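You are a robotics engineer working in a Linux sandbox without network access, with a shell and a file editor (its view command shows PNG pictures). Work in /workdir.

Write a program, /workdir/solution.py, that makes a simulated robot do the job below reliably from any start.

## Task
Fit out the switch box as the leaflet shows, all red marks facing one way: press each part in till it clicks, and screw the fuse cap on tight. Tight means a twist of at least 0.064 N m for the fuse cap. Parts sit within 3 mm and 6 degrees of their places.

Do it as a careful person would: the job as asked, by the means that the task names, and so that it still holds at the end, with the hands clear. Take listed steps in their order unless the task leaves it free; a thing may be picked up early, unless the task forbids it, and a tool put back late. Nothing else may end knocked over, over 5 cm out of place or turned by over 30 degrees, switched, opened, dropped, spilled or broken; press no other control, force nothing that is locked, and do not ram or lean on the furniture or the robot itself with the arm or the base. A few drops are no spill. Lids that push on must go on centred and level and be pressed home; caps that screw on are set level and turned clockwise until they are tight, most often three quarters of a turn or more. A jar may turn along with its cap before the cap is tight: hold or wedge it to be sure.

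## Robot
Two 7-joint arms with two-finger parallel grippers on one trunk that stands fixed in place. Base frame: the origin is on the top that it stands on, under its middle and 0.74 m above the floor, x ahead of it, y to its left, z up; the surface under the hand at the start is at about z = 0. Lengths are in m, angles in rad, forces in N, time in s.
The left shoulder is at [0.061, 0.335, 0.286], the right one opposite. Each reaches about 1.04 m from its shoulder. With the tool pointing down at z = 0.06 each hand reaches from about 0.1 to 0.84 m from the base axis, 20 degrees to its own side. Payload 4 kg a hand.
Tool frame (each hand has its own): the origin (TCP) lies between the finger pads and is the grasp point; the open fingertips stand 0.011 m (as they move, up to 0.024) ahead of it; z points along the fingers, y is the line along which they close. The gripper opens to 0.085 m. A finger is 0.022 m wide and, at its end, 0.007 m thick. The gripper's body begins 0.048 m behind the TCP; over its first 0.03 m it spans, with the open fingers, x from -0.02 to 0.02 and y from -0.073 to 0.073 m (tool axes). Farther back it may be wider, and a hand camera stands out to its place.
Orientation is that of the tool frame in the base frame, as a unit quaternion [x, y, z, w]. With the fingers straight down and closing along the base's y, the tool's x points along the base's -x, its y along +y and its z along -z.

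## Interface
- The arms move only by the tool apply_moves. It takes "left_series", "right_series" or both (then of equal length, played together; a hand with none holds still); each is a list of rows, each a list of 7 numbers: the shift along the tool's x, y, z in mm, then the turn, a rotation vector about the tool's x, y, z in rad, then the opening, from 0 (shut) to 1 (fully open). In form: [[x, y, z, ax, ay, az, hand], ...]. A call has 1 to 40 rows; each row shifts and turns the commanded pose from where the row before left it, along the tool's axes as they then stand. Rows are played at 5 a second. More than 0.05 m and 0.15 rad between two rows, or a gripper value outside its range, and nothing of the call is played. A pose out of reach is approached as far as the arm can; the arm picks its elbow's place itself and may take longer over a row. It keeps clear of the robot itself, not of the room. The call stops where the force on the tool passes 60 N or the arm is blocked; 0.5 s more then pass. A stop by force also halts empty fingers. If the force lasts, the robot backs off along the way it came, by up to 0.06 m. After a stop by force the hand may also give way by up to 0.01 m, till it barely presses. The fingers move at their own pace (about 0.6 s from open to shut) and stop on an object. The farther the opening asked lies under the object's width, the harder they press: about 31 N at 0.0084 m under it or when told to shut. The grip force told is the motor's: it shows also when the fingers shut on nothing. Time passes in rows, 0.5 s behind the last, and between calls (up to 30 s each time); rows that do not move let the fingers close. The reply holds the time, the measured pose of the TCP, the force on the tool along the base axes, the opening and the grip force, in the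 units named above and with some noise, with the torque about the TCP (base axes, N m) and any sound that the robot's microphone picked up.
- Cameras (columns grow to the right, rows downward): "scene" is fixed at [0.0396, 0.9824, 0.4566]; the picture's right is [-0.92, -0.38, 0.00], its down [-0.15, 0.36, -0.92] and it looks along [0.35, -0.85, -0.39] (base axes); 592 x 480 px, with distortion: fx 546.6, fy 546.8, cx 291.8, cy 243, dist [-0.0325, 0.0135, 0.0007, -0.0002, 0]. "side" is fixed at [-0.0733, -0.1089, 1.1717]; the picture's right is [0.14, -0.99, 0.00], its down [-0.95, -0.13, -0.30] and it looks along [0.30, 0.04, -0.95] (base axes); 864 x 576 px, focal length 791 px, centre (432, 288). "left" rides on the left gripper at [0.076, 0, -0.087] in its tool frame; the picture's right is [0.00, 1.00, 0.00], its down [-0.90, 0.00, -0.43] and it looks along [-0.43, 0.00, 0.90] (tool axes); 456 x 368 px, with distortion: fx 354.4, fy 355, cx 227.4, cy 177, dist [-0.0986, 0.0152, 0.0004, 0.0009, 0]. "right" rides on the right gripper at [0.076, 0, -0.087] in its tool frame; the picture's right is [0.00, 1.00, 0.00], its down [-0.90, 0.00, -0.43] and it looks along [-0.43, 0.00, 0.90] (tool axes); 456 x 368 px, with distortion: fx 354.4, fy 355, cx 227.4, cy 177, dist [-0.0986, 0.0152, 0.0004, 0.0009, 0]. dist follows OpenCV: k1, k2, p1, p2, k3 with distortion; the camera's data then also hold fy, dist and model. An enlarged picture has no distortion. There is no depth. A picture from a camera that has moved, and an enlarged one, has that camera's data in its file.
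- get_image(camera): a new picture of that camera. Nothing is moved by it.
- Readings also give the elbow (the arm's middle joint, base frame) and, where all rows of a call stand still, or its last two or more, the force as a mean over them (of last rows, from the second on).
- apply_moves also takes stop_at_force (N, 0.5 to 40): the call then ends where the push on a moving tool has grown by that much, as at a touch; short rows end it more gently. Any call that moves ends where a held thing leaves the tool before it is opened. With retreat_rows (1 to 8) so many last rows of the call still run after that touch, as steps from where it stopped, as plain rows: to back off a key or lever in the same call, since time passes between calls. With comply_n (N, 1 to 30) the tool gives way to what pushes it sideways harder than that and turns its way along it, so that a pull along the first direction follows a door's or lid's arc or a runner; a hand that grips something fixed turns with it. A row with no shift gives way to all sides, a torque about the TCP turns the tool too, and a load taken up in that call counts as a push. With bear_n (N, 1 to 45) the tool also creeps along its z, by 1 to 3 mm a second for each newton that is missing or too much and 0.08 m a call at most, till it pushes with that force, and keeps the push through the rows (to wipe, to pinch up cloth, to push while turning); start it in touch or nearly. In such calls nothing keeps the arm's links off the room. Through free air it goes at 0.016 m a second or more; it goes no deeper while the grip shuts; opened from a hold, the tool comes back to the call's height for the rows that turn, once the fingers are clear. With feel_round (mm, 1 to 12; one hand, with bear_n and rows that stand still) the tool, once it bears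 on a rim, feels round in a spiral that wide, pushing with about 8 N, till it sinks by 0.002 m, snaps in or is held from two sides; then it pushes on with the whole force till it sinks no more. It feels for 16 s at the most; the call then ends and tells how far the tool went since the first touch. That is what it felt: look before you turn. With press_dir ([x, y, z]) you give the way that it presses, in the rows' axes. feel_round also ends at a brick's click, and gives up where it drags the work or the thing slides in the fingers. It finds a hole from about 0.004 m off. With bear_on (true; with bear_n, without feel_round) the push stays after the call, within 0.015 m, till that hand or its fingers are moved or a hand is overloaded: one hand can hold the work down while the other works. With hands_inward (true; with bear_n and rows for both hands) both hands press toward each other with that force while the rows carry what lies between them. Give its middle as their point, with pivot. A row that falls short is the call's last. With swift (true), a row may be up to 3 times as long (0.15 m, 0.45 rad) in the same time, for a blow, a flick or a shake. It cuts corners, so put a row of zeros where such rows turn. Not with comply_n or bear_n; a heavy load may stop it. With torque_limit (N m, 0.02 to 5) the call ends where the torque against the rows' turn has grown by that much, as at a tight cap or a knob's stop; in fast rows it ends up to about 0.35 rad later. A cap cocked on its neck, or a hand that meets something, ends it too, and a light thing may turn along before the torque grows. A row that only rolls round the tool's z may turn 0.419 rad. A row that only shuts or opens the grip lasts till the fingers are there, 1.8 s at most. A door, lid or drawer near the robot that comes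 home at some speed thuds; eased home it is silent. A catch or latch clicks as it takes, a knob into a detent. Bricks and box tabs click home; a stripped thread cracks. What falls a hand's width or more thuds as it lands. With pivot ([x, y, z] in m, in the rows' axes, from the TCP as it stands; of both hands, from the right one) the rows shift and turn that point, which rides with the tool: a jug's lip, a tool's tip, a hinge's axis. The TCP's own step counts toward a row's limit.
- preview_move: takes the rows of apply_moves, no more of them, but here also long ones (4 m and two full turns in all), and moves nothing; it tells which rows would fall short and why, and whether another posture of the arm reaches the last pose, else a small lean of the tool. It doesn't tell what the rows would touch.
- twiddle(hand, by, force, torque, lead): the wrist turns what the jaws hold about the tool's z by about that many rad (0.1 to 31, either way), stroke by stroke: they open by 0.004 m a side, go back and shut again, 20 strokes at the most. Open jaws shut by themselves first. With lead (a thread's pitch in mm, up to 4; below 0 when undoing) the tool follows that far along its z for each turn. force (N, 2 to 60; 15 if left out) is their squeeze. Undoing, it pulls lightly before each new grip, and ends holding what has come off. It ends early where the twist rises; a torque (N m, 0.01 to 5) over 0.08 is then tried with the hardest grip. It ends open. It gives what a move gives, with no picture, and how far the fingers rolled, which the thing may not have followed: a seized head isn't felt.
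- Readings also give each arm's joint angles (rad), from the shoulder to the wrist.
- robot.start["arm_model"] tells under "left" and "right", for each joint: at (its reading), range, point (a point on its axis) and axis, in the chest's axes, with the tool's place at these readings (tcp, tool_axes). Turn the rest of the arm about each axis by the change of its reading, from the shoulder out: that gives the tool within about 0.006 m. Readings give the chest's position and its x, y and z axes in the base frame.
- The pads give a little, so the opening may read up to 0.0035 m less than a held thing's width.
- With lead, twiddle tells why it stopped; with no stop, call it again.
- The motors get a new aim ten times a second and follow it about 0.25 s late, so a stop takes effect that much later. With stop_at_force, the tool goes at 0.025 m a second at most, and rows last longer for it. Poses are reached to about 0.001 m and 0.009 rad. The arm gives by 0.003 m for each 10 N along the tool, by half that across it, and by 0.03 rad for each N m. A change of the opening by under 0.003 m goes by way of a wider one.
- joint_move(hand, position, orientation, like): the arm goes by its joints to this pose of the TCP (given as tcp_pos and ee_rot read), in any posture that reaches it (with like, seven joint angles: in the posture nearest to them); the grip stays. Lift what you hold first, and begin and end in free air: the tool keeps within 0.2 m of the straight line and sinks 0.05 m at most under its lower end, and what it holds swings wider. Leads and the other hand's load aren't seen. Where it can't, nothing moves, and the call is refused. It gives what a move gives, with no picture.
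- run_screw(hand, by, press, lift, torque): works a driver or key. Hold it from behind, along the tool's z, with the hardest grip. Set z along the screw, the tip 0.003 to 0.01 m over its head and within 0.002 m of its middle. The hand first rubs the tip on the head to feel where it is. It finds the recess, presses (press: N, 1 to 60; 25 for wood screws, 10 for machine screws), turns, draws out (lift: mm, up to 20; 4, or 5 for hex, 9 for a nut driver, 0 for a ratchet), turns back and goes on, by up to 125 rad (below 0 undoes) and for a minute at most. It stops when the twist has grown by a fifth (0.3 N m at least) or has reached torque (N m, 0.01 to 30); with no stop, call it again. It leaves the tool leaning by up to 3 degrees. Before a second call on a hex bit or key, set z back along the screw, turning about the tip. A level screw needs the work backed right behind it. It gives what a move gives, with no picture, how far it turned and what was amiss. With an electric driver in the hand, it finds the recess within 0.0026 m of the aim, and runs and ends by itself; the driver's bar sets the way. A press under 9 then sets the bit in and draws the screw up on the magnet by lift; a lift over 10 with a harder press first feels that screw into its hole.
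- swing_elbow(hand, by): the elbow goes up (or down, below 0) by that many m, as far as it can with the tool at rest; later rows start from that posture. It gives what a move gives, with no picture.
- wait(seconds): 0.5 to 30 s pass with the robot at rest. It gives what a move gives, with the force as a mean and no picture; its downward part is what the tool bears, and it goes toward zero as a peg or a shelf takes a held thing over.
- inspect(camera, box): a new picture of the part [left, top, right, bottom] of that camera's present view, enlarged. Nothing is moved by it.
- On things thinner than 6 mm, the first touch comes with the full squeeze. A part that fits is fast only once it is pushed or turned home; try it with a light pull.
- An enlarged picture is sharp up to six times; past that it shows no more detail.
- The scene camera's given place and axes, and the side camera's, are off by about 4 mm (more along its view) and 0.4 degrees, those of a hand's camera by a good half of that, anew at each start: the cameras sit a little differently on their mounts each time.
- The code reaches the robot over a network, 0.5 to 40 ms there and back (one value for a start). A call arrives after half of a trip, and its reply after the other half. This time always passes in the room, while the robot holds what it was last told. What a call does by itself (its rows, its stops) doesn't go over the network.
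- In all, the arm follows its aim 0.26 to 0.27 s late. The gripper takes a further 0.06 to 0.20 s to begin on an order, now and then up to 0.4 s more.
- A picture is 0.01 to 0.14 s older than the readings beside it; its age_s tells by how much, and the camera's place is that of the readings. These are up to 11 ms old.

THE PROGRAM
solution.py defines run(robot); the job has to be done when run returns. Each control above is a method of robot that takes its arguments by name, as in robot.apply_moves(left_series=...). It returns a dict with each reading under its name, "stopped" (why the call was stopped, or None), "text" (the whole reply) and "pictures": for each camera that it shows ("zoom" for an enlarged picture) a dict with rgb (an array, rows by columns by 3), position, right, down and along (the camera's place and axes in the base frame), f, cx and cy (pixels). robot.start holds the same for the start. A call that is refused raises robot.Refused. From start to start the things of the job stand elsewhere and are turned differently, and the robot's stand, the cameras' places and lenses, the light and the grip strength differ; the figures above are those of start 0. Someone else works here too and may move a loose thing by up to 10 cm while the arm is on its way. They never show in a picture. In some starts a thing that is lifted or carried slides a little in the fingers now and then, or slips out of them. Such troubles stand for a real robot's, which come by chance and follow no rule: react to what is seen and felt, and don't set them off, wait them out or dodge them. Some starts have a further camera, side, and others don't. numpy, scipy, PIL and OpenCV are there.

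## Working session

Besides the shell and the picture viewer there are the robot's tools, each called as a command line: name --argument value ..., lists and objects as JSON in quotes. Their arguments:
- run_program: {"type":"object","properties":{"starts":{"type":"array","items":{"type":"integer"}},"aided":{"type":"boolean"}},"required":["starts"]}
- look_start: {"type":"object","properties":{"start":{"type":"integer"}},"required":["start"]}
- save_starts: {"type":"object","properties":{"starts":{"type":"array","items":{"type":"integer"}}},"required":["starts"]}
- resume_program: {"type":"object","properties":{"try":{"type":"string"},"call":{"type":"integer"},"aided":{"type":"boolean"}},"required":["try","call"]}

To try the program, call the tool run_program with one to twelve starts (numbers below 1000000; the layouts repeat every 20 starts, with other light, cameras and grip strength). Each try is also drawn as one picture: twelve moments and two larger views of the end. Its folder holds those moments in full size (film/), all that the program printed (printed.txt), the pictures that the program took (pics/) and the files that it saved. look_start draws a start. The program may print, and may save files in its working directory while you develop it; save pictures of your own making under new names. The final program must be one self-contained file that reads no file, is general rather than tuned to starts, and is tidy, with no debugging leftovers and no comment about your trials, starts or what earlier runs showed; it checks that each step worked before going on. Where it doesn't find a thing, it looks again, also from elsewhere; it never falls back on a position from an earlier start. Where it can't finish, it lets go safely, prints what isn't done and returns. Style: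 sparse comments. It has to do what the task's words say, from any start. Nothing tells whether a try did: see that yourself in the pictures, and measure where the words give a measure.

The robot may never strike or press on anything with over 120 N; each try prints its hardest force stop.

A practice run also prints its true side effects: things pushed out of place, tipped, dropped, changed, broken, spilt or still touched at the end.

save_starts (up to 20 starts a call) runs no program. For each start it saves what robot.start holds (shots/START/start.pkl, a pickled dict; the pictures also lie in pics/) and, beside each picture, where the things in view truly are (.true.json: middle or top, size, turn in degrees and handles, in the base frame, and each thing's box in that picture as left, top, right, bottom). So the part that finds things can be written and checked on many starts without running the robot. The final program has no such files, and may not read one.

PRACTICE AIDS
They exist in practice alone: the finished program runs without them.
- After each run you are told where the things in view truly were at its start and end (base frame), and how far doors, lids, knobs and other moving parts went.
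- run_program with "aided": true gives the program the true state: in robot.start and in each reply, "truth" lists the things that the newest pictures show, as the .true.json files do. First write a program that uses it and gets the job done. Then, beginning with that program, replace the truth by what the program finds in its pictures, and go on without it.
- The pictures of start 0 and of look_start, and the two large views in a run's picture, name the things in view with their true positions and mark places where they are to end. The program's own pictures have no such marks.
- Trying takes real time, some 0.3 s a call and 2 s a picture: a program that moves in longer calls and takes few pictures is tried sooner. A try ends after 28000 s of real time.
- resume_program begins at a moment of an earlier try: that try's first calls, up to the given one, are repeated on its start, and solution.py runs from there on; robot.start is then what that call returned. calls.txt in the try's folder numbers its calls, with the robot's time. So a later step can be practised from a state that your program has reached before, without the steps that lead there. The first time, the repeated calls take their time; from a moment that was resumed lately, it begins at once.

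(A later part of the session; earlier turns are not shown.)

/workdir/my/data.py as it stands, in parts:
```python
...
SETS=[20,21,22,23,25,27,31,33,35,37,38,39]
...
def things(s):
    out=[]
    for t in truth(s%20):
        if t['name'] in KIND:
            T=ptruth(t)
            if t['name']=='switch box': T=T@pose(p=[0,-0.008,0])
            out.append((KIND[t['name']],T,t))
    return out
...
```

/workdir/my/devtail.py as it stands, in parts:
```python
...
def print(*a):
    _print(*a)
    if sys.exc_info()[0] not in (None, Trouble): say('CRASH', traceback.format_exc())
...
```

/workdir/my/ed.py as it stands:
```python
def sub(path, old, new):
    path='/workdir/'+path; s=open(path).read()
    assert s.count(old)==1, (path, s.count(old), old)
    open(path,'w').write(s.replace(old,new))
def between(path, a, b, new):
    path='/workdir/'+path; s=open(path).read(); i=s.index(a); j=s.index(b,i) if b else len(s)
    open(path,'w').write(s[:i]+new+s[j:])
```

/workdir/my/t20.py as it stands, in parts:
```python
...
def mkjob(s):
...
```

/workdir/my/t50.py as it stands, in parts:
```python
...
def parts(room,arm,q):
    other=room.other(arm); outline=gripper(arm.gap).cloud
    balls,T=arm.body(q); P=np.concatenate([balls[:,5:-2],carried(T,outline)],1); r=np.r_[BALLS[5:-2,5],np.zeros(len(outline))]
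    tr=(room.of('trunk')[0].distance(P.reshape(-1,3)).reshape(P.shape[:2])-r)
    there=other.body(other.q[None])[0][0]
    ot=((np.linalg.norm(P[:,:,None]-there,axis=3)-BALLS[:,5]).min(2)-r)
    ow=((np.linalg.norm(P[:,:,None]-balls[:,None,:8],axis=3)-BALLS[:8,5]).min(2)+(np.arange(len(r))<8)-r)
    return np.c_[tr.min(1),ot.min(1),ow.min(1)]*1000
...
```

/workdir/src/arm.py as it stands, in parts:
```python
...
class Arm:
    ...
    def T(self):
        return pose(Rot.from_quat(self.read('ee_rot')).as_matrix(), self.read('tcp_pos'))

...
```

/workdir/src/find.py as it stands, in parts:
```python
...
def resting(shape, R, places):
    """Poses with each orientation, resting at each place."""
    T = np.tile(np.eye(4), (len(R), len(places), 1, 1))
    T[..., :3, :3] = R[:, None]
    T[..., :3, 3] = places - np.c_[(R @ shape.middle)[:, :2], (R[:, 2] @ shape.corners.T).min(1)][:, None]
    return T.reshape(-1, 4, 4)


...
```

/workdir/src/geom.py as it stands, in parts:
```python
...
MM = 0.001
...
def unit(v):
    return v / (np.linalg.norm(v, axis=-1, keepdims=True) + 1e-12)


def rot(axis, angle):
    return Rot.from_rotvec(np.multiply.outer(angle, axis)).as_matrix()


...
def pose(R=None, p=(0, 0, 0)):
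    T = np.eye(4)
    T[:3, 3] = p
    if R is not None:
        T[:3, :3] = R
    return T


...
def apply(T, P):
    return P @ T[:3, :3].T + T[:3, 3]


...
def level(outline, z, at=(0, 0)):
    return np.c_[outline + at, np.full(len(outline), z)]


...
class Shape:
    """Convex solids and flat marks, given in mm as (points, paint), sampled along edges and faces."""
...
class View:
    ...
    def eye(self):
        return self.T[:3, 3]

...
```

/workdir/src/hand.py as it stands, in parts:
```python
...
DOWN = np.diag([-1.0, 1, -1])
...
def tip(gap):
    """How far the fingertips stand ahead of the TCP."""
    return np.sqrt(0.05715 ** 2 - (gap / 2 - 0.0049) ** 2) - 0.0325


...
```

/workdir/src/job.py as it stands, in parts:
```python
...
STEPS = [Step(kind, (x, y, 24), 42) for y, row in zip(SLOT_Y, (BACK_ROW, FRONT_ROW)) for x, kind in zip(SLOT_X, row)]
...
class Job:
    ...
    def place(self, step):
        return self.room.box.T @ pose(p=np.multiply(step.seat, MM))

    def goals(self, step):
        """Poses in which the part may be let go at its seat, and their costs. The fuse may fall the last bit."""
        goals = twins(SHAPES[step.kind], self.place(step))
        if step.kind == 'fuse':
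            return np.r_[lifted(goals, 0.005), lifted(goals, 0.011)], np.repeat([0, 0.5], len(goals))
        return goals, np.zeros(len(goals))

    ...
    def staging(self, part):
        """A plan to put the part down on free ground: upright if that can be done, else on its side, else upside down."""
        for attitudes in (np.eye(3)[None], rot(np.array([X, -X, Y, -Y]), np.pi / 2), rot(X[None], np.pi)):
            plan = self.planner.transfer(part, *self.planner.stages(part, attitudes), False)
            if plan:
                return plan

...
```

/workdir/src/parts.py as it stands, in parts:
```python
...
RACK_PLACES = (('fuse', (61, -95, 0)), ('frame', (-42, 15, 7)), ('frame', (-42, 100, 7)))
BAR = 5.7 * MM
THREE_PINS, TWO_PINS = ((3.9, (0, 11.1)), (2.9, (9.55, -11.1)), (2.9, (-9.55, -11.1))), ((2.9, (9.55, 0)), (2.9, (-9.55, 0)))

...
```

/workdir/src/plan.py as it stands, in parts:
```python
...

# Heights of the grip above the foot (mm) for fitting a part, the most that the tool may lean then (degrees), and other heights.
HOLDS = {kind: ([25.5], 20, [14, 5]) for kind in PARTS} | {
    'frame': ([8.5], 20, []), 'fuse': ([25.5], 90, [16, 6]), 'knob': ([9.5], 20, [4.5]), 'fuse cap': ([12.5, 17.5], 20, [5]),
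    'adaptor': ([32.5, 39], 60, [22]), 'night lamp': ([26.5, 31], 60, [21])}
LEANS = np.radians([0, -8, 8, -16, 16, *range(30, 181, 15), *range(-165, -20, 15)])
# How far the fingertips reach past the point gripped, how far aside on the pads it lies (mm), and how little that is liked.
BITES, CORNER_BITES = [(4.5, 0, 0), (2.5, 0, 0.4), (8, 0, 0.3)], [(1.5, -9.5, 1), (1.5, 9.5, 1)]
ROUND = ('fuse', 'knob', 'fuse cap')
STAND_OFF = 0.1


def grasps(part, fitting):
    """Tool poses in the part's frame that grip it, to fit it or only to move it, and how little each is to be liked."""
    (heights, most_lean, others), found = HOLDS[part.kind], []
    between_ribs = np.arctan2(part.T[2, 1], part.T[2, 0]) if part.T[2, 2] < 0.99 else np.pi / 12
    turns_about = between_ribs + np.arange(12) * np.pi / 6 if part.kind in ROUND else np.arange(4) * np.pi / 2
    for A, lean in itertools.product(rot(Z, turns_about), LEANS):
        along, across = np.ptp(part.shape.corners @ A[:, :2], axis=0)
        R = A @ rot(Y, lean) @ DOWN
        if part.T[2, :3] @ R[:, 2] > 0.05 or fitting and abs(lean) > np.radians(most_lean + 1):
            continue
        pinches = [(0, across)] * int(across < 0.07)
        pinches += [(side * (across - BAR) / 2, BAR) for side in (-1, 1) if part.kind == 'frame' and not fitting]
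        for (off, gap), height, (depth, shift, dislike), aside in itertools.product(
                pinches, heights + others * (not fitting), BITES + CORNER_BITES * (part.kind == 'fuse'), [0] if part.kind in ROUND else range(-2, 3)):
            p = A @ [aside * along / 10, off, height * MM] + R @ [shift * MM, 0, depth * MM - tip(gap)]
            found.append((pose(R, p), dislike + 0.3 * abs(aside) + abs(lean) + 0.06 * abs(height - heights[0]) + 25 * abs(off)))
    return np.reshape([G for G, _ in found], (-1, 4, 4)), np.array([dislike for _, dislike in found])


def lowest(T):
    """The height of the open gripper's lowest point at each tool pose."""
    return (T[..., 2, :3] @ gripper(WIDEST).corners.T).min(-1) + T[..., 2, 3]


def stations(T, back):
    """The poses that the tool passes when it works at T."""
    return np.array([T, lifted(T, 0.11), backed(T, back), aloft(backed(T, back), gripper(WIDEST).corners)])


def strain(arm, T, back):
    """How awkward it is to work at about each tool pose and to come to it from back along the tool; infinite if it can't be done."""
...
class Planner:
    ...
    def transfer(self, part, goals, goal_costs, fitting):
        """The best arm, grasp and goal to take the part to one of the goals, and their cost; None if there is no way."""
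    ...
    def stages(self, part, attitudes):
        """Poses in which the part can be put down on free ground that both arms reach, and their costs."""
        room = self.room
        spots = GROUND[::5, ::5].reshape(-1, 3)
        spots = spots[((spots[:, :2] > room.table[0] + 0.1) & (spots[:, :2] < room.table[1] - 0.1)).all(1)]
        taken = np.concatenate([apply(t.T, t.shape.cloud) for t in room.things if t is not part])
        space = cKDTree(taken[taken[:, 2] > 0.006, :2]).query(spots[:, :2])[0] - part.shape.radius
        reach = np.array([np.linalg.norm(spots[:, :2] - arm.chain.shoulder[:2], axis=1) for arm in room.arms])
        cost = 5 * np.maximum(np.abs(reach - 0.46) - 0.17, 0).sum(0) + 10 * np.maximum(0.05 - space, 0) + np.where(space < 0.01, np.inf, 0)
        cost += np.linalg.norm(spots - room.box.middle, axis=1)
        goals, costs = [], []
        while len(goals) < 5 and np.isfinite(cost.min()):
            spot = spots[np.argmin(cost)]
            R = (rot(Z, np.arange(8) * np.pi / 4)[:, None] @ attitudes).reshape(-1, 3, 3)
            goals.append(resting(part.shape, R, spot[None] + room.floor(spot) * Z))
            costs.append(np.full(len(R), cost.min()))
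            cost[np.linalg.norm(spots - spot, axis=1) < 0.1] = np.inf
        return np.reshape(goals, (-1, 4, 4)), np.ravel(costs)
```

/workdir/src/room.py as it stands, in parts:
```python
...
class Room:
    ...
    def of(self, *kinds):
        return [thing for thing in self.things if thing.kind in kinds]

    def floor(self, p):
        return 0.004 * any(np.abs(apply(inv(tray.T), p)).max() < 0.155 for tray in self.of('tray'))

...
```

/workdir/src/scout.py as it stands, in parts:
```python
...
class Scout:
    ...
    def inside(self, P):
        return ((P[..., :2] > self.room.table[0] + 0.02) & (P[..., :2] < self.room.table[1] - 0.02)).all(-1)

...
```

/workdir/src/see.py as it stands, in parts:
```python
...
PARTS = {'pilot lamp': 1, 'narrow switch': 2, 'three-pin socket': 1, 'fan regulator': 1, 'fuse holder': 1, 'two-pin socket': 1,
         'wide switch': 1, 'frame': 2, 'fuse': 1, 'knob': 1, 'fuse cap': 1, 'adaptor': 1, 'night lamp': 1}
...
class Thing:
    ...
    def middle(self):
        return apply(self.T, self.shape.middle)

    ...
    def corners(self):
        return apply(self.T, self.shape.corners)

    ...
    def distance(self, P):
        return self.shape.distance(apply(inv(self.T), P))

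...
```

```bash
cd /workdir/my && export OMP_NUM_THREADS=1 OPENBLAS_NUM_THREADS=1 && python3 - <<'E'
from ed import *
sub('src/plan.py', '''    between_ribs = np.arctan2(part.T[2, 1], part.T[2, 0]) if part.T[2, 2] < 0.99 else np.pi / 12
    turns_about = between_ribs + np.arange(12) * np.pi / 6 if part.kind in ROUND else np.arange(4) * np.pi / 2
    for A, lean in itertools.product(rot(Z, turns_about), LEANS):
        along, across = np.ptp(part.shape.corners @ A[:, :2], axis=0)
''', '''    level_turn = np.arctan2(part.T[2, 1], part.T[2, 0]) if abs(part.T[2, 2]) < 0.99 else 0
    turns_about = level_turn + np.arange(24) * np.pi / 12 if part.kind in ROUND else np.arange(4) * np.pi / 2
    for turn, lean in itertools.product(turns_about, LEANS):
        A, on_ribs = rot(Z, turn), (part.kind == 'knob') * np.cos(KNOB_RIBS * turn / 2) ** 2
        along, across = np.ptp(part.shape.corners @ A[:, :2], axis=0)
''')
sub('src/plan.py', "            found.append((pose(R, p), dislike + 0.3 * abs(aside) + abs(lean) + 0.06 * abs(height - heights[0]) + 25 * abs(off)))\n",
 "            dislike += 0.3 * abs(aside) + abs(lean) + 0.06 * abs(height - heights[0]) + 25 * abs(off) + 0.6 * on_ribs\n            found.append((pose(R, p), dislike))\n")
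sub('src/parts.py', "BAR = 5.7 * MM\n", "BAR, KNOB_RIBS = 5.7 * MM, 12\n")
E
python3 t20.py 27
cat > t53.py <<'E'
# planner on random drop poses
from t20 import *
import copy
def rests(shape):
    "stable attitudes with weights"
    H=ConvexHull(shape.corners); n=H.equations[:,:3]; tri=shape.corners[H.simplices]; com=shape.middle; out=[]
    for N in np.unique(n.round(4),axis=0):
        N=unit(N); f=shape.corners[shape.corners@N>(shape.corners@N).max()-2e-5]
        if len(f)<3: continue
        R=Rot.align_vectors([-Z],[N])[0].as_matrix(); xy=np.float32((f@R.T)[:,:2]*1000); hull=cv2.convexHull(xy)
        m=cv2.pointPolygonTest(hull,tuple(map(float,(R@com)[:2]*1000)),True)
        if m>0.3: out.append((R,cv2.contourArea(hull)/((f[0]-com)@N)**2))
    w=np.array([o[1] for o in out]); return [o[0] for o in out],w/w.sum()
rng=np.random.default_rng(int(sys.argv[1])); stats=collections.Counter()
for s in SETS[int(sys.argv[1])%2::2]:
    job=mkjob(s); room=job.room
    for step in STEPS:
        kind,seat=step.kind,np.array(step.seat)*MM
        if not room.of(kind): continue
        old=room.of(kind)[0]; room.things.remove(old); sh=old.shape; Rs,w=rests(sh)
        for rep in range(2):
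            for _ in range(300):
                R=rot(Z,rng.uniform(0,7))@(Rs[rng.choice(len(w),p=w)] if kind!='frame' else np.eye(3)); a=rng.choice([0,rng.uniform(),1]); p=(old.middle*(1-a)+job.place(step)[:3,3]*a+rng.normal(0,0.05,3))*(X+Y)
                if not job.scout.inside(p): continue
                ok=False
                for z in (0,0.004,0.042,0.054,0.057):
                    part=Thing(kind,resting(sh,R[None],p[None]+z*Z)[0]); P=apply(part.T,sh.cloud)
                    if min(min(t.distance(P).min(),part.distance(apply(t.T,t.shape.cloud)).min()) for t in room.things)>-0.0002:
                        ok=z==0 or min(t.distance(p[None]+(z-0.0035)*Z)[0] for t in room.of('tray','box'))<0; break
                if ok: break
            else: continue
            room.things.append(part); t0=time.time(); desc=f'{s%20} {kind} at {(part.middle*1000).round()} up {part.T[2,:3].round(1)}'; steps=[]; first=part.T.copy()
            for n in range(5):
                plan=job.planner.transfer(part,*job.goals(step),True)
                if plan: break
                st=job.staging(part)
                if not st: break
                part.T=st[2]; steps.append(f'{st[0].hand[0]} c{st[3]:.1f} z{part.T[2,2]:.0f}')
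            stats[bool(plan),n]+=1
            if not plan or n>2 or time.time()-t0>25:
                near=sorted((round(t.distance(apply(first,sh.cloud)).min()*1000),t.kind) for t in room.things if t is not part)[:3]
                print('OK' if plan else 'FAIL',desc,steps,near,'%.0fs'%(time.time()-t0),flush=True)
            room.things.remove(part)
        room.box.shape=Shape(room.box.shape.solids+[(p+seat/MM,c) for p,c in sh.solids],room.box.shape.marks+[(p+seat/MM,c) for p,c in sh.marks],2)
print(sorted(stats.items()))
E
sed -i 's/^if __name__==.__main__.:$/if __name__=="__main__":/' t20.py
(timeout 560 python3 t53.py 0 > /tmp/a.txt 2>&1 & timeout 560 python3 t53.py 1 > /tmp/b.txt 2>&1; wait); cat /tmp/a.txt /tmp/b.txt
```

```text
7 3 s homes [[0.13, 0.58], [0.32, -0.36]] 
    narrow switch [0.11 0.51] STAGE l c1.8 lean16 tilt16 [0.22 0.06]
    narrow switch: l c0.1 lean0 tilt0
    stroke right 2.0 xdir 114 q6 1.00
OK 0 fuse at [228.  27.   3.] up [ 0.2 -1.   0. ] ['l c7.2 z-1', 'l c6.4 z0'] [(33, 'box'), (68, 'adaptor'), (92, 'tray')] 29s
OK 2 two-pin socket at [-10.  96.  15.] up [-0.  0. -1.] ['r c5.3 z0', 'r c2.3 z0', 'l c3.0 z1'] [(23, 'trunk'), (136, 'adaptor'), (145, 'tray')] 5s
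OK 5 pilot lamp at [492. 184.  18.] up [-0.6  0.  -0.8] ['r c6.8 z0', 'l c1.9 z0', 'l c3.3 z1'] [(1, 'box'), (19, 'tray'), (26, 'leaflet')] 8s
FAIL 5 knob at [ 394. -488.    8.] up [-0.  0. -1.] ['l c5.3 z0', 'l c2.3 z0', 'l c2.3 z0', 'l c2.3 z0', 'l c2.3 z0'] [(58, 'tray'), (144, 'adaptor'), (146, 'fuse cap')] 10s
FAIL 5 adaptor at [ 104. -440.   22.] up [ 0.7 -0.3  0.7] [] [(41, 'arm base'), (82, 'tray'), (123, 'rack')] 13s
FAIL 5 adaptor at [ 160. -397.   20.] up [-0.9  0.   0.4] [] [(23, 'tray'), (33, 'arm base'), (73, 'rack')] 9s
OK 11 pilot lamp at [260. 149.  21.] up [-0.  0. -1.] ['l c5.1 z0', 'l c2.0 z0', 'r c3.7 z1'] [(0, 'tray'), (29, 'wide switch'), (67, 'two-pin socket')] 9s
FAIL 11 fan regulator at [254. 310.  23.] up [ 0.  -0.5 -0.9] ['l c3.7 z0', 'l c2.1 z0', 'l c2.0 z0', 'l c2.0 z0', 'l c2.0 z0'] [(0, 'tray'), (17, 'wide switch'), (99, 'narrow switch')] 18s
FAIL 11 narrow switch at [284. -84.  12.] up [1.  0.  0.1] [] [(3, 'night lamp'), (8, 'box'), (66, 'two-pin socket')] 11s
FAIL 11 fuse at [ 265. -498.    7.] up [ 0.8  0.6 -0. ] [] [(0, 'fuse cap'), (0, 'tray'), (9, 'rack')] 10s
FAIL 11 fuse cap at [304. -66.  10.] up [-0.  0. -1.] [] [(1, 'box'), (45, 'night lamp'), (138, 'tray')] 10s
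FAIL 15 fuse at [ 319. -352.    7.] up [-0.8  0.6 -0. ] [] [(0, 'tray'), (2, 'rack'), (63, 'knob')] 12s
OK 15 adaptor at [ 379. -126.   81.] up [-0.  0. -1.] ['l c4.4 z0', 'l c2.2 z0', 'r c3.3 z1'] [(1, 'box'), (41, 'tray'), (77, 'rack')] 9s
OK 18 two-pin socket at [ 128. -124.   15.] up [-0.  0. -1.] ['l c5.3 z0', 'l c1.9 z0', 'l c2.7 z1'] [(32, 'box'), (36, 'tray'), (65, 'trunk')] 6s
FAIL 18 knob at [ 305. -564.   19.] up [ 0.1 -1.  -0. ] ['r c2.7 z0', 'l c2.3 z0', 'l c2.3 z0', 'l c2.3 z0', 'l c2.3 z0'] [(0, 'tray'), (6, 'rack'), (34, 'adaptor')] 19s
OK 18 knob at [ 268. -627.   19.] up [ 0.9 -0.5  0. ] ['r c2.7 z0', 'l c2.3 z0', 'l c3.3 z1'] [(0, 'tray'), (35, 'rack'), (49, 'fuse cap')] 10s
FAIL 18 fuse cap at [ 142. -439.   11.] up [0.9 0.5 0. ] [] [(7, 'tray'), (46, 'rack'), (72, 'arm base')] 13s
OK 18 fuse cap at [ 129. -476.   11.] up [-0.1  1.  -0. ] ['r c4.2 z0', 'l c1.8 z0', 'r c3.8 z1'] [(20, 'tray'), (60, 'rack'), (97, 'arm base')] 11s
[((False, 0), 7), ((False, 4), 3), ((True, 0), 83), ((True, 1), 55), ((True, 2), 25), ((True, 3), 7)]
OK 1 fuse at [297. 124.   3.] up [-0.8 -0.6 -0. ] ['l c7.0 z-1', 'l c6.2 z0', 'r c5.3 z1'] [(14, 'box'), (76, 'tray'), (158, 'adaptor')] 29s
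FAIL 1 knob at [ 331. -337.   19.] up [ 0.9 -0.5  0. ] ['r c3.9 z0', 'l c2.4 z0', 'l c2.4 z0', 'l c2.4 z0', 'l c2.4 z0'] [(0, 'tray'), (55, 'rack'), (117, 'night lamp')] 11s
FAIL 1 knob at [432.   6.  65.] up [-0.  0. -1.] ['l c4.7 z0', 'l c2.4 z0', 'l c2.4 z0', 'l c2.4 z0', 'l c2.4 z0'] [(3, 'box'), (55, 'tray'), (107, 'rack')] 11s
FAIL 1 adaptor at [507.  58.  21.] up [ 0. -1.  0.] [] [(1, 'box'), (14, 'leaflet'), (94, 'tray')] 12s
FAIL 3 fuse cap at [ 256. -437.   11.] up [0.6 0.8 0. ] [] [(0, 'tray'), (82, 'rack'), (153, 'arm base')] 7s
FAIL 7 narrow switch at [387.  10.  12.] up [-1.   0.   0.1] [] [(5, 'box'), (7, 'tray'), (39, 'frame')] 11s
OK 7 wide switch at [491. 161.  16.] up [ 0.   0.1 -1. ] ['l c7.0 z0', 'l c2.1 z0', 'l c3.8 z1'] [(2, 'box'), (18, 'leaflet'), (95, 'tray')] 13s
FAIL 7 fuse at [ 224. -207.    7.] up [-0.8 -0.6 -0. ] [] [(0, 'tray'), (7, 'rack'), (39, 'knob')] 15s
FAIL 7 fuse at [267.  64.   3.] up [ 0.2 -1.   0. ] [] [(3, 'box'), (68, 'tray'), (109, 'rack')] 16s
FAIL 7 knob at [420. 148.  62.] up [-0.  0. -1.] ['l c5.5 z0', 'l c2.4 z0', 'l c2.4 z0', 'l c2.4 z0', 'l c2.4 z0'] [(0, 'box'), (120, 'leaflet'), (122, 'tray')] 16s
FAIL 7 fuse cap at [ 576. -227.   10.] up [-0.  0. -1.] ['l c5.3 z0', 'l c1.9 z0', 'l c1.8 z0', 'l c1.8 z0', 'l c1.8 z0'] [(70, 'tray'), (94, 'rack'), (144, 'leaflet')] 25s
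OK 7 fuse cap at [ 609. -189.   11.] up [0.6 0.8 0. ] ['r c5.6 z-1', 'l c4.5 z0', 'r c4.2 z1'] [(103, 'tray'), (105, 'leaflet'), (127, 'rack')] 10s
FAIL 13 narrow switch at [234. -66.  22.] up [ 0.  -1.   0.1] [] [(16, 'box'), (28, 'tray'), (66, 'rack')] 11s
OK 13 fuse at [ 322. -360.    7.] up [-0.2  1.   0. ] ['l c7.1 z-1', 'l c6.4 z0', 'l c5.0 z1'] [(0, 'tray'), (32, 'rack'), (90, 'adaptor')] 30s
FAIL 13 fuse at [ 179. -349.    3.] up [-1.  -0.2  0. ] [] [(19, 'tray'), (23, 'adaptor'), (55, 'arm base')] 18s
FAIL 13 knob at [ 663. -281.   15.] up [-0.5 -0.9  0. ] ['r c3.5 z0', 'l c2.3 z0', 'l c2.3 z0', 'l c2.3 z0', 'l c2.3 z0'] [(91, 'leaflet'), (120, 'tray'), (145, 'rack')] 6s
FAIL 13 knob at [407. -86.   8.] up [-0.  0. -1.] ['l c3.6 z-1', 'l c6.0 z0', 'l c2.3 z0', 'l c2.3 z0', 'l c2.3 z0'] [(15, 'tray'), (43, 'box'), (49, 'night lamp')] 14s
OK 13 fuse cap at [ 355. -368.   15.] up [-1.   0.3  0. ] ['r c2.5 z0', 'l c1.8 z0', 'r c3.8 z1'] [(0, 'tray'), (63, 'rack'), (112, 'adaptor')] 11s
OK 13 adaptor at [325.  57.  78.] up [-0.  0. -1.] ['l c4.5 z0', 'l c1.8 z0', 'r c3.4 z1'] [(0, 'box'), (108, 'tray'), (151, 'tray')] 8s
OK 17 fuse at [ 328. -335.    7.] up [ 0.6  0.8 -0. ] ['l c7.2 z-1', 'l c6.2 z0', 'r c5.1 z1'] [(0, 'rack'), (0, 'tray'), (70, 'night lamp')] 35s
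```

```bash
cd /workdir/my && export OMP_NUM_THREADS=1 OPENBLAS_NUM_THREADS=1 && python3 - <<'E'
from ed import *
between('src/plan.py', "# Heights of the grip", "def lowest(", '''# Heights of the grip above the foot (mm) for fitting a part, the most that the tool may lean then (degrees), and other heights.
HOLDS = {kind: ([25.5], 20, [14, 5]) for kind in PARTS} | {
    'frame': ([8.5], 20, []), 'fuse': ([25.5], 90, [16, 6]), 'knob': ([9.5], 20, [4.5]), 'fuse cap': ([12.5, 17.5], 20, [5]),
    'adaptor': ([32.5, 39], 60, [22]), 'night lamp': ([26.5, 31], 60, [21])}
LEANS = np.radians([0, -8, 8, -16, 16, *range(30, 181, 15), *range(-165, -20, 15)])
# How far the fingertips reach past the point gripped, how far aside on the pads it lies (mm), and how little that is liked.
BITES, CORNER_BITES = [(4.5, 0, 0), (2.5, 0, 0.4), (8, 0, 0.3)], [(1.5, -9, 1), (1.5, 9, 1)]
ROUND = ('fuse', 'knob', 'fuse cap')
# Parts with a rocker or pins, which are not gripped from foot to top.
DELICATE = ('narrow switch', 'wide switch', 'adaptor', 'night lamp')
STAND_OFF = 0.1


def level_turn(part):
    """The turn about its axis that brings a lying round part's y level."""
    return np.arctan2(part.T[2, 1], part.T[2, 0]) if part.kind in ROUND and abs(part.T[2, 2]) < 0.99 else 0


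def pinches(part, fitting):
    """Ways to pinch the part: axes whose y is the line of closing, the point gripped, the width there, and how little it is liked."""
    (heights, _, others), rounded = HOLDS[part.kind], part.kind in ROUND
    for turn in level_turn(part) + np.arange(0, 24, 1 if rounded else 6) * np.pi / 12:
        A, on_ribs = rot(Z, turn), (part.kind == 'knob') * np.cos(KNOB_RIBS * turn / 2) ** 2
        along, across = np.ptp(part.shape.corners @ A[:, :2], axis=0)
        for height, aside in itertools.product(heights + others * (not fitting), [0] if rounded else [0, -1, 1, -2, 2] + [-4, 4] * (not fitting)):
            p, dislike = A[:, 0] * aside * along / 10 + height * MM * Z, 0.3 * abs(aside) + 0.06 * abs(height - heights[0]) + 0.6 * on_ribs
            if across < 0.07:
                yield A, p, across, dislike
            if part.kind == 'frame' and not fitting and abs(aside) < 2:
                yield from ((A, p + side * A[:, 1] * (across - BAR) / 2, BAR, dislike + 10 * across) for side in (-1, 1))
    if not fitting and part.kind not in DELICATE + ('frame',) and abs(part.T[2, 2]) < 0.7:
        top = rot(Z, np.arctan2(part.T[2, 1], part.T[2, 0]) + np.pi / 2)
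        for side in (-1, 1):
            yield top @ rot(X, np.pi / 2) @ rot(Z, (1 + side) * np.pi / 2), part.shape.middle, 2 * part.shape.middle[2], 1


def grasps(part, fitting):
    """Tool poses in the part's frame that grip it, to fit it or only to move it, and how little each is to be liked."""
    leans = LEANS[np.abs(LEANS) < np.radians(HOLDS[part.kind][1] + 1)] if fitting else LEANS
    bites = BITES + CORNER_BITES * (part.kind == 'fuse' or part.kind in ROUND and not fitting)
    G, dislikes = [], []
    for A, p, across, dislike in pinches(part, fitting):
        for lean, R in zip(leans, A @ rot(Y, leans) @ DOWN):
            for depth, shift, more in bites if part.T[2, :3] @ R[:, 2] < 0.05 else ():
                G.append(pose(R, p + R @ [shift * MM, 0, depth * MM - tip(across)]))
                dislikes.append(dislike + more + abs(lean))
    return np.reshape(G, (-1, 4, 4)), np.array(dislikes)


''')
between('src/plan.py', "        goals, costs = [], []\n", None, '''        R, goals, costs = (rot(Z, np.arange(8) * np.pi / 4)[:, None] @ attitudes @ rot(Z, -level_turn(part))).reshape(-1, 3, 3), [], []
        while len(goals) < 5 and np.isfinite(cost.min()):
            spot = spots[np.argmin(cost)]
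            goals.append(resting(part.shape, R, spot[None] + room.floor(spot) * Z))
            facing = np.max([R[:, :2, 2] @ unit(arm.chain.shoulder - spot)[:2] for arm in room.arms], axis=0)
            costs.append(cost.min() + 2 * (1 - facing) * (np.abs(R[:, 2, 2]) < 0.5))
            cost[np.linalg.norm(spots - spot, axis=1) < 0.1] = np.inf
        return np.reshape(goals, (-1, 4, 4)), np.ravel(costs)
''')
sub('src/plan.py', "unit(arm.chain.shoulder - spot)[:2]", "unit((arm.chain.shoulder - spot)[:2])")
sub('src/plan.py', '''"""Poses in which the part can be put down on free ground that both arms reach, and their costs."""''',
   '''"""Poses in which the part can be put down on free ground that both arms reach, best with its top toward one; and their costs."""''')
E
python3 - <<'E'
import numpy as np,sys
sys.path.insert(0,'/workdir/src')
from plan import *
p=Thing('fuse',pose(rot(Y,np.pi/2)@rot(Z,0.3)))
for A,q,a,d in list(pinches(p,False))[-2:]: print((p.T[:3,:3]@A).round(2),q,a)
E
(timeout 560 python3 t53.py 0 > /tmp/a.txt 2>&1 & timeout 560 python3 t53.py 1 > /tmp/b.txt 2>&1; wait); cat /tmp/a.txt /tmp/b.txt
```

```text
[[-0.  1.  0.]
 [-1. -0.  0.]
 [ 0.  0.  1.]] [0.      0.      0.01585] 0.0317
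[[ 0. -1.  0.]
 [ 1.  0.  0.]
 [-0.  0.  1.]] [0.      0.      0.01585] 0.0317
FAIL 2 two-pin socket at [-10.  96.  15.] up [-0.  0. -1.] ['r c5.5 z0', 'r c1.8 z0', 'r c1.8 z0', 'r c1.8 z0', 'r c1.8 z0'] [(23, 'trunk'), (136, 'adaptor'), (145, 'tray')] 21s
OK 2 fuse cap at [ 368. -414.   15.] up [ 1.  -0.3  0. ] ['r c1.7 z0', 'l c1.4 z0', 'l c3.7 z1'] [(0, 'tray'), (58, 'rack'), (145, 'night lamp')] 19s
FAIL 5 pilot lamp at [492. 184.  18.] up [-0.6  0.  -0.8] ['r c7.1 z0', 'l c1.5 z0', 'r c1.5 z0', 'r c1.5 z0', 'r c1.5 z0'] [(1, 'box'), (19, 'tray'), (26, 'leaflet')] 25s
FAIL 5 fuse holder at [234. 326.  26.] up [0.  1.  0.1] ['r c2.2 z0', 'r c1.5 z0', 'r c1.5 z0', 'r c1.5 z0', 'r c1.5 z0'] [(0, 'tray'), (100, 'arm base'), (104, 'narrow switch')] 24s
FAIL 5 knob at [ 394. -488.    8.] up [-0.  0. -1.] ['l c5.3 z0', 'l c1.3 z0', 'l c1.3 z0', 'l c1.3 z0', 'l c1.3 z0'] [(58, 'tray'), (144, 'adaptor'), (146, 'fuse cap')] 16s
FAIL 5 adaptor at [ 104. -440.   22.] up [ 0.7 -0.3  0.7] [] [(41, 'arm base'), (82, 'tray'), (123, 'rack')] 19s
FAIL 5 adaptor at [ 160. -397.   20.] up [-0.9  0.   0.4] [] [(23, 'tray'), (33, 'arm base'), (73, 'rack')] 12s
FAIL 11 pilot lamp at [260. 149.  21.] up [-0.  0. -1.] ['r c5.3 z0', 'l c1.5 z0', 'l c1.5 z0', 'l c1.5 z0', 'l c1.5 z0'] [(0, 'tray'), (29, 'wide switch'), (67, 'two-pin socket')] 23s
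FAIL 11 narrow switch at [284. -84.  12.] up [1.  0.  0.1] [] [(3, 'night lamp'), (8, 'box'), (66, 'two-pin socket')] 18s
OK 11 fuse cap at [304. -66.  10.] up [-0.  0. -1.] ['l c4.9 z-1', 'l c5.5 z0', 'l c3.6 z1'] [(1, 'box'), (45, 'night lamp'), (138, 'tray')] 24s
OK 15 adaptor at [ 379. -126.   81.] up [-0.  0. -1.] ['l c4.5 z0', 'l c2.2 z0', 'r c3.3 z1'] [(1, 'box'), (41, 'tray'), (77, 'rack')] 11s
OK 18 narrow switch at [217. 335.  16.] up [ 0.   0.1 -1. ] ['l c5.1 z0', 'l c1.9 z0', 'r c3.5 z1'] [(58, 'narrow switch'), (69, 'tray'), (79, 'arm base')] 10s
OK 1 two-pin socket at [267. 269.  19.] up [-0.  0. -1.] ['r c5.6 z0', 'r c1.8 z0', 'r c3.6 z1'] [(0, 'tray'), (69, 'box'), (72, 'wide switch')] 8s
OK 1 fuse at [297. 124.   3.] up [-0.8 -0.6 -0. ] ['l c6.4 z0', 'l c3.0 z0', 'l c4.8 z1'] [(14, 'box'), (76, 'tray'), (158, 'adaptor')] 26s
FAIL 1 knob at [ 331. -337.   19.] up [ 0.9 -0.5  0. ] ['r c2.0 z0', 'l c1.4 z0', 'l c1.4 z0', 'l c1.4 z0', 'l c1.4 z0'] [(0, 'tray'), (55, 'rack'), (117, 'night lamp')] 18s
FAIL 1 knob at [432.   6.  65.] up [-0.  0. -1.] ['l c4.8 z0', 'l c1.4 z0', 'l c1.4 z0', 'l c1.4 z0', 'l c1.4 z0'] [(3, 'box'), (55, 'tray'), (107, 'rack')] 17s
FAIL 1 adaptor at [507.  58.  21.] up [ 0. -1.  0.] [] [(1, 'box'), (14, 'leaflet'), (94, 'tray')] 17s
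FAIL 3 fuse at [282.  91.  16.] up [-0.  0. -1.] ['l c3.8 z-1', 'l c3.8 z-1', 'l c3.8 z-1', 'l c3.8 z-1', 'l c3.8 z-1'] [(35, 'box'), (72, 'tray'), (197, 'adaptor')] 36s
FAIL 7 narrow switch at [387.  10.  12.] up [-1.   0.   0.1] [] [(5, 'box'), (7, 'tray'), (39, 'frame')] 15s
FAIL 7 wide switch at [261. 351.  28.] up [-1.   0.   0.1] ['r c2.7 z0', 'l c2.2 z0', 'l c2.2 z0', 'l c2.2 z0', 'l c2.2 z0'] [(0, 'tray'), (130, 'arm base'), (132, 'box')] 27s
FAIL 7 wide switch at [491. 161.  16.] up [ 0.   0.1 -1. ] ['l c8.6 z0', 'l c2.2 z0', 'l c2.2 z0', 'l c2.2 z0', 'l c2.2 z0'] [(2, 'box'), (18, 'leaflet'), (95, 'tray')] 31s
FAIL 7 fuse at [ 224. -207.    7.] up [-0.8 -0.6 -0. ] ['l c3.5 z0', 'l c3.0 z0', 'l c3.0 z0', 'l c3.0 z0', 'l c3.0 z0'] [(0, 'tray'), (7, 'rack'), (39, 'knob')] 39s
FAIL 7 fuse at [267.  64.   3.] up [ 0.2 -1.   0. ] [] [(3, 'box'), (68, 'tray'), (109, 'rack')] 16s
FAIL 7 knob at [420. 148.  62.] up [-0.  0. -1.] ['l c5.5 z0', 'l c1.5 z0', 'l c1.5 z0', 'l c1.5 z0', 'l c1.5 z0'] [(0, 'box'), (120, 'leaflet'), (122, 'tray')] 18s
FAIL 7 fuse cap at [ 576. -227.   10.] up [-0.  0. -1.] ['l c5.4 z0', 'l c1.4 z0', 'l c1.4 z0', 'l c1.4 z0', 'l c1.4 z0'] [(70, 'tray'), (94, 'rack'), (144, 'leaflet')] 23s
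OK 7 adaptor at [114.  99.  24.] up [-0.  0. -1.] ['l c4.7 z0', 'l c2.1 z0', 'l c3.3 z1'] [(52, 'trunk'), (93, 'tray'), (126, 'box')] 8s
```

```bash
cd /workdir/my && export OMP_NUM_THREADS=1 OPENBLAS_NUM_THREADS=1 && cat > t52.py <<'E'
from t20 import *
np.set_printoptions(precision=1,suppress=True,linewidth=200)
job=mkjob(int(sys.argv[1])); room=job.room; P=job.planner
for kind,att in (('knob',rot(Y,np.pi/2)),('two-pin socket',rot(Y,np.pi/2)),('two-pin socket',rot(X,np.pi/2))):
    part=room.of(kind)[0]
    goals,costs=P.stages(part,att[None])
    for g,c in list(zip(goals,costs))[:8]:
        part.T=g; t0=time.time(); plan=P.transfer(part,*P.stages(part,np.eye(3)[None]),False)
        G,dis=grasps(part,False); tilt=np.degrees(np.arccos(-(part.T@G)[:,2,2].clip(-1,1))); toward=(part.T@G)[:,:3,2]@part.T[:3,2]<0
        info=[]
        for arm in room.arms:
            ok=np.isfinite(strain(arm,part.T@G,STAND_OFF))&toward; info.append([(int(t.round()),'up' if u else 'dn') for t,u in np.unique(np.c_[tilt[ok].round(),(part.T@G)[ok,2,0]>0],axis=0) if t>40])
        print(kind,part.middle*1000,'top dir',round(np.degrees(np.arctan2(g[1,2],g[0,2]))),'cost %.1f'%c,plan and (plan[0].hand,round(plan[3],1),round(np.degrees(np.arccos(-(part.T@plan[1])[2,2])))),info,'%.1fs'%(time.time()-t0))
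E
python3 t52.py 21
```

```text
knob [260.    0.   14.9] top dir 0 cost 3.2 None [[(41, 'dn'), (41, 'up'), (45, 'dn'), (45, 'up'), (47, 'dn'), (47, 'up'), (52, 'dn'), (52, 'up'), (60, 'dn'), (60, 'up'), (61, 'dn'), (64, 'dn'), (64, 'up'), (69, 'dn'), (69, 'up'), (76, 'dn'), (76, 'up'), (77, 'dn'), (77, 'up'), (79, 'dn'), (79, 'up'), (83, 'dn'), (83, 'up'), (90, 'dn'), (90, 'up')], [(41, 'dn'), (41, 'up'), (45, 'dn'), (45, 'up'), (47, 'dn'), (47, 'up'), (52, 'dn'), (52, 'up'), (60, 'dn'), (60, 'up'), (61, 'dn'), (64, 'dn'), (64, 'up'), (69, 'dn'), (69, 'up'), (76, 'dn'), (76, 'up'), (77, 'dn'), (77, 'up'), (79, 'dn'), (79, 'up'), (83, 'dn'), (83, 'up'), (90, 'dn'), (90, 'up')]] 4.2s
knob [260.    0.   14.9] top dir 45 cost 1.7 None [[(41, 'dn'), (41, 'up'), (45, 'dn'), (45, 'up'), (47, 'dn'), (47, 'up'), (52, 'dn'), (52, 'up'), (60, 'dn'), (60, 'up'), (61, 'dn'), (61, 'up'), (64, 'dn'), (64, 'up'), (69, 'dn'), (69, 'up'), (74, 'dn'), (75, 'dn'), (75, 'up'), (76, 'dn'), (76, 'up'), (79, 'dn'), (79, 'up'), (82, 'dn'), (82, 'up'), (83, 'dn'), (83, 'up'), (84, 'dn'), (84, 'up'), (86, 'dn'), (86, 'up'), (88, 'dn'), (88, 'up'), (90, 'dn'), (90, 'up'), (92, 'dn'), (92, 'up')], [(41, 'dn'), (41, 'up'), (45, 'dn'), (45, 'up'), (47, 'dn'), (47, 'up'), (52, 'dn'), (52, 'up'), (60, 'dn'), (60, 'up'), (61, 'dn'), (61, 'up'), (64, 'dn'), (64, 'up'), (75, 'dn'), (75, 'up'), (76, 'dn'), (76, 'up'), (90, 'dn'), (90, 'up')]] 5.4s
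knob [260.    0.   14.9] top dir 90 cost 0.5 None [[(41, 'dn'), (41, 'up'), (45, 'dn'), (45, 'up'), (47, 'dn'), (47, 'up'), (52, 'dn'), (52, 'up'), (60, 'dn'), (60, 'up'), (61, 'dn'), (61, 'up'), (64, 'dn'), (64, 'up'), (69, 'dn'), (69, 'up'), (75, 'dn'), (75, 'up'), (76, 'dn'), (76, 'up'), (77, 'dn'), (77, 'up'), (79, 'dn'), (79, 'up'), (82, 'dn'), (82, 'up'), (83, 'dn'), (83, 'up'), (84, 'dn'), (84, 'up'), (86, 'dn'), (86, 'up'), (88, 'dn'), (88, 'up'), (90, 'dn'), (90, 'up'), (92, 'dn'), (92, 'up')], [(41, 'dn'), (41, 'up'), (45, 'dn'), (45, 'up'), (47, 'dn'), (47, 'up'), (52, 'dn'), (52, 'up'), (60, 'dn'), (60, 'up'), (61, 'dn'), (61, 'up'), (64, 'dn'), (64, 'up'), (75, 'dn'), (75, 'up'), (76, 'dn'), (76, 'up'), (77, 'dn'), (77, 'up'), (90, 'dn'), (90, 'up')]] 3.3s
knob [260.    0.   14.9] top dir 135 cost 0.3 None [[(41, 'dn'), (41, 'up'), (45, 'dn'), (45, 'up'), (47, 'dn'), (47, 'up'), (52, 'dn'), (52, 'up'), (60, 'dn'), (60, 'up'), (61, 'dn'), (61, 'up'), (64, 'dn'), (64, 'up'), (69, 'dn'), (69, 'up'), (75, 'dn'), (75, 'up'), (76, 'dn'), (76, 'up'), (77, 'dn'), (77, 'up'), (79, 'dn'), (79, 'up'), (83, 'dn'), (83, 'up'), (90, 'dn'), (90, 'up')], [(41, 'dn'), (41, 'up'), (45, 'dn'), (45, 'up'), (47, 'dn'), (47, 'up'), (52, 'dn'), (52, 'up'), (60, 'dn'), (60, 'up'), (61, 'dn'), (61, 'up'), (64, 'dn'), (69, 'dn'), (69, 'up'), (74, 'up'), (75, 'dn'), (76, 'dn'), (76, 'up'), (77, 'dn'), (77, 'up'), (79, 'dn'), (79, 'up'), (82, 'dn'), (82, 'up'), (83, 'dn'), (83, 'up'), (86, 'dn'), (86, 'up'), (90, 'dn'), (90, 'up')]] 3.3s
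knob [260.    0.   14.9] top dir 180 cost 1.2 None [[(41, 'dn'), (41, 'up'), (45, 'dn'), (45, 'up'), (47, 'dn'), (47, 'up'), (52, 'dn'), (52, 'up'), (60, 'dn'), (60, 'up'), (61, 'dn'), (61, 'up'), (64, 'dn'), (64, 'up'), (69, 'dn'), (69, 'up'), (74, 'dn'), (75, 'dn'), (75, 'up'), (76, 'dn'), (76, 'up'), (79, 'dn'), (79, 'up'), (82, 'dn'), (82, 'up'), (83, 'dn'), (83, 'up'), (84, 'dn'), (84, 'up'), (86, 'dn'), (86, 'up'), (88, 'dn'), (88, 'up'), (90, 'dn'), (90, 'up'), (92, 'dn'), (92, 'up')], [(41, 'dn'), (41, 'up'), (45, 'dn'), (45, 'up'), (47, 'dn'), (47, 'up'), (52, 'dn'), (52, 'up'), (60, 'dn'), (60, 'up'), (61, 'dn'), (61, 'up'), (64, 'dn'), (64, 'up'), (69, 'dn'), (69, 'up'), (74, 'dn'), (75, 'dn'), (75, 'up'), (76, 'dn'), (76, 'up'), (79, 'dn'), (79, 'up'), (82, 'dn'), (82, 'up'), (83, 'dn'), (83, 'up'), (84, 'dn'), (84, 'up'), (86, 'dn'), (86, 'up'), (88, 'dn'), (88, 'up'), (90, 'dn'), (90, 'up'), (92, 'dn'), (92, 'up')]] 9.6s
knob [260.    0.   14.9] top dir -135 cost 0.3 None [[(41, 'dn'), (41, 'up'), (45, 'dn'), (45, 'up'), (47, 'dn'), (47, 'up'), (52, 'dn'), (52, 'up'), (60, 'dn'), (60, 'up'), (61, 'dn'), (61, 'up'), (64, 'dn'), (69, 'dn'), (69, 'up'), (74, 'up'), (75, 'dn'), (76, 'dn'), (76, 'up'), (77, 'dn'), (77, 'up'), (79, 'dn'), (79, 'up'), (82, 'dn'), (82, 'up'), (83, 'dn'), (83, 'up'), (86, 'dn'), (86, 'up'), (90, 'dn'), (90, 'up')], [(41, 'dn'), (41, 'up'), (45, 'dn'), (45, 'up'), (47, 'dn'), (47, 'up'), (52, 'dn'), (52, 'up'), (60, 'dn'), (60, 'up'), (61, 'dn'), (61, 'up'), (64, 'dn'), (64, 'up'), (69, 'dn'), (69, 'up'), (75, 'dn'), (75, 'up'), (76, 'dn'), (76, 'up'), (77, 'dn'), (77, 'up'), (79, 'dn'), (79, 'up'), (83, 'dn'), (83, 'up'), (90, 'dn'), (90, 'up')]] 3.4s
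knob [260.    0.   14.9] top dir -90 cost 0.5 None [[(41, 'dn'), (41, 'up'), (45, 'dn'), (45, 'up'), (47, 'dn'), (47, 'up'), (52, 'dn'), (52, 'up'), (60, 'dn'), (60, 'up'), (61, 'dn'), (61, 'up'), (64, 'dn'), (64, 'up'), (75, 'dn'), (75, 'up'), (76, 'dn'), (76, 'up'), (77, 'dn'), (77, 'up'), (90, 'dn'), (90, 'up')], [(41, 'dn'), (41, 'up'), (45, 'dn'), (45, 'up'), (47, 'dn'), (47, 'up'), (52, 'dn'), (52, 'up'), (60, 'dn'), (60, 'up'), (61, 'dn'), (61, 'up'), (64, 'dn'), (64, 'up'), (69, 'dn'), (69, 'up'), (75, 'dn'), (75, 'up'), (76, 'dn'), (76, 'up'), (77, 'dn'), (77, 'up'), (79, 'dn'), (79, 'up'), (82, 'dn'), (82, 'up'), (83, 'dn'), (83, 'up'), (84, 'dn'), (84, 'up'), (86, 'dn'), (86, 'up'), (88, 'dn'), (88, 'up'), (90, 'dn'), (90, 'up'), (92, 'dn'), (92, 'up')]] 3.5s
knob [260.    0.   14.9] top dir -45 cost 1.7 None [[(41, 'dn'), (41, 'up'), (45, 'dn'), (45, 'up'), (47, 'dn'), (47, 'up'), (52, 'dn'), (52, 'up'), (60, 'dn'), (60, 'up'), (61, 'dn'), (61, 'up'), (64, 'dn'), (64, 'up'), (75, 'dn'), (75, 'up'), (76, 'dn'), (76, 'up'), (90, 'dn'), (90, 'up')], [(41, 'dn'), (41, 'up'), (45, 'dn'), (45, 'up'), (47, 'dn'), (47, 'up'), (52, 'dn'), (52, 'up'), (60, 'dn'), (60, 'up'), (61, 'dn'), (61, 'up'), (64, 'dn'), (64, 'up'), (69, 'dn'), (69, 'up'), (74, 'dn'), (75, 'dn'), (75, 'up'), (76, 'dn'), (76, 'up'), (79, 'dn'), (79, 'up'), (82, 'dn'), (82, 'up'), (83, 'dn'), (83, 'up'), (84, 'dn'), (84, 'up'), (86, 'dn'), (86, 'up'), (88, 'dn'), (88, 'up'), (90, 'dn'), (90, 'up'), (92, 'dn'), (92, 'up')]] 6.0s
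two-pin socket [200.   60.   24.6] top dir 0 cost 3.2 ('left', np.float64(3.4), 45) [[(45, 'dn'), (45, 'up'), (60, 'dn'), (60, 'up'), (90, 'dn'), (90, 'up')], [(45, 'dn'), (45, 'up'), (60, 'dn'), (60, 'up'), (90, 'dn'), (90, 'up')]] 1.0s
two-pin socket [200.   60.   24.6] top dir 45 cost 1.9 ('left', np.float64(3.6), 30) [[(45, 'dn'), (60, 'dn'), (74, 'dn'), (82, 'dn'), (90, 'dn'), (90, 'up')], [(45, 'dn'), (45, 'up'), (60, 'dn'), (60, 'up'), (75, 'dn'), (90, 'dn'), (90, 'up')]] 1.9s
two-pin socket [200.   60.   24.6] top dir 90 cost 0.7 ('right', np.float64(3.9), 30) [[(45, 'dn'), (45, 'up'), (60, 'dn'), (60, 'up'), (75, 'dn'), (90, 'dn'), (90, 'up')], [(45, 'dn'), (45, 'up'), (60, 'dn'), (60, 'up'), (75, 'dn'), (90, 'dn'), (90, 'up')]] 0.9s
two-pin socket [200.   60.   24.6] top dir 135 cost 0.6 None [[(45, 'dn'), (45, 'up'), (60, 'dn'), (60, 'up'), (75, 'dn'), (75, 'up'), (90, 'dn'), (90, 'up')], [(45, 'dn'), (45, 'up'), (60, 'dn'), (60, 'up'), (90, 'dn'), (90, 'up')]] 4.8s
two-pin socket [200.   60.   24.6] top dir 180 cost 1.6 ('left', np.float64(4.4), 30) [[(45, 'dn'), (45, 'up'), (60, 'dn'), (74, 'dn'), (82, 'dn'), (90, 'dn'), (90, 'up')], [(45, 'dn'), (45, 'up'), (60, 'dn'), (60, 'up'), (74, 'dn'), (82, 'dn'), (90, 'dn'), (90, 'up')]] 5.2s
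two-pin socket [200.   60.   24.6] top dir -135 cost 0.7 ('left', np.float64(3.5), 30) [[(45, 'dn'), (45, 'up'), (60, 'dn'), (60, 'up'), (74, 'dn'), (74, 'up'), (90, 'dn'), (90, 'up')], [(45, 'dn'), (45, 'up'), (60, 'dn'), (60, 'up'), (75, 'dn'), (90, 'dn'), (90, 'up')]] 1.1s
two-pin socket [200.   60.   24.6] top dir -90 cost 0.6 ('left', np.float64(4.0), 30) [[(45, 'dn'), (45, 'up'), (60, 'dn'), (60, 'up'), (90, 'dn'), (90, 'up')], [(45, 'dn'), (45, 'up'), (60, 'dn'), (60, 'up'), (90, 'dn'), (90, 'up')]] 0.8s
two-pin socket [200.   60.   24.6] top dir -45 cost 1.6 ('left', np.float64(3.2), 45) [[(45, 'dn'), (45, 'up'), (60, 'dn'), (60, 'up'), (75, 'dn'), (75, 'up'), (90, 'dn'), (90, 'up')], [(45, 'dn'), (45, 'up'), (60, 'dn'), (74, 'dn'), (82, 'dn'), (90, 'dn'), (90, 'up')]] 1.1s
two-pin socket [200.   60.   22.5] top dir -90 cost 0.6 ('left', np.float64(4.1), 30) [[(45, 'dn'), (45, 'up'), (60, 'dn'), (60, 'up'), (90, 'dn'), (90, 'up')], [(45, 'dn'), (45, 'up'), (60, 'dn'), (60, 'up'), (90, 'dn'), (90, 'up')]] 1.1s
two-pin socket [200.   60.   22.5] top dir -45 cost 1.6 ('left', np.float64(3.2), 45) [[(45, 'dn'), (45, 'up'), (60, 'dn'), (60, 'up'), (75, 'dn'), (75, 'up'), (90, 'dn'), (90, 'up')], [(45, 'dn'), (45, 'up'), (60, 'dn'), (74, 'dn'), (82, 'dn'), (90, 'dn'), (90, 'up')]] 1.2s
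two-pin socket [200.   60.   22.5] top dir 0 cost 3.2 ('left', np.float64(3.5), 30) [[(45, 'dn'), (45, 'up'), (60, 'dn'), (60, 'up'), (90, 'dn'), (90, 'up')], [(45, 'dn'), (45, 'up'), (60, 'dn'), (60, 'up'), (90, 'dn'), (90, 'up')]] 0.9s
two-pin socket [200.   60.   22.5] top dir 45 cost 1.9 ('left', np.float64(3.6), 30) [[(45, 'dn'), (60, 'dn'), (74, 'dn'), (82, 'dn'), (90, 'dn'), (90, 'up')], [(45, 'dn'), (45, 'up'), (60, 'up'), (75, 'dn'), (90, 'dn'), (90, 'up')]] 1.9s
two-pin socket [200.   60.   22.5] top dir 90 cost 0.7 ('right', np.float64(3.9), 30) [[(45, 'dn'), (45, 'up'), (60, 'dn'), (60, 'up'), (75, 'dn'), (90, 'dn'), (90, 'up')], [(45, 'dn'), (45, 'up'), (60, 'dn'), (60, 'up'), (75, 'dn'), (90, 'dn'), (90, 'up')]] 0.9s
two-pin socket [200.   60.   22.5] top dir 135 cost 0.6 None [[(45, 'dn'), (45, 'up'), (60, 'dn'), (60, 'up'), (75, 'dn'), (75, 'up'), (90, 'dn'), (90, 'up')], [(45, 'dn'), (45, 'up'), (60, 'dn'), (60, 'up'), (90, 'dn'), (90, 'up')]] 5.0s
two-pin socket [200.   60.   22.5] top dir 180 cost 1.6 ('left', np.float64(4.8), 30) [[(45, 'dn'), (45, 'up'), (60, 'dn'), (74, 'dn'), (82, 'dn'), (90, 'dn'), (90, 'up')], [(45, 'dn'), (45, 'up'), (60, 'dn'), (60, 'up'), (74, 'dn'), (82, 'dn'), (90, 'dn'), (90, 'up')]] 6.9s
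two-pin socket [200.   60.   22.5] top dir -135 cost 0.7 ('left', np.float64(3.7), 30) [[(45, 'dn'), (45, 'up'), (60, 'dn'), (60, 'up'), (74, 'dn'), (74, 'up'), (90, 'dn'), (90, 'up')], [(45, 'dn'), (45, 'up'), (60, 'dn'), (60, 'up'), (75, 'dn'), (90, 'dn'), (90, 'up')]] 1.2s
```

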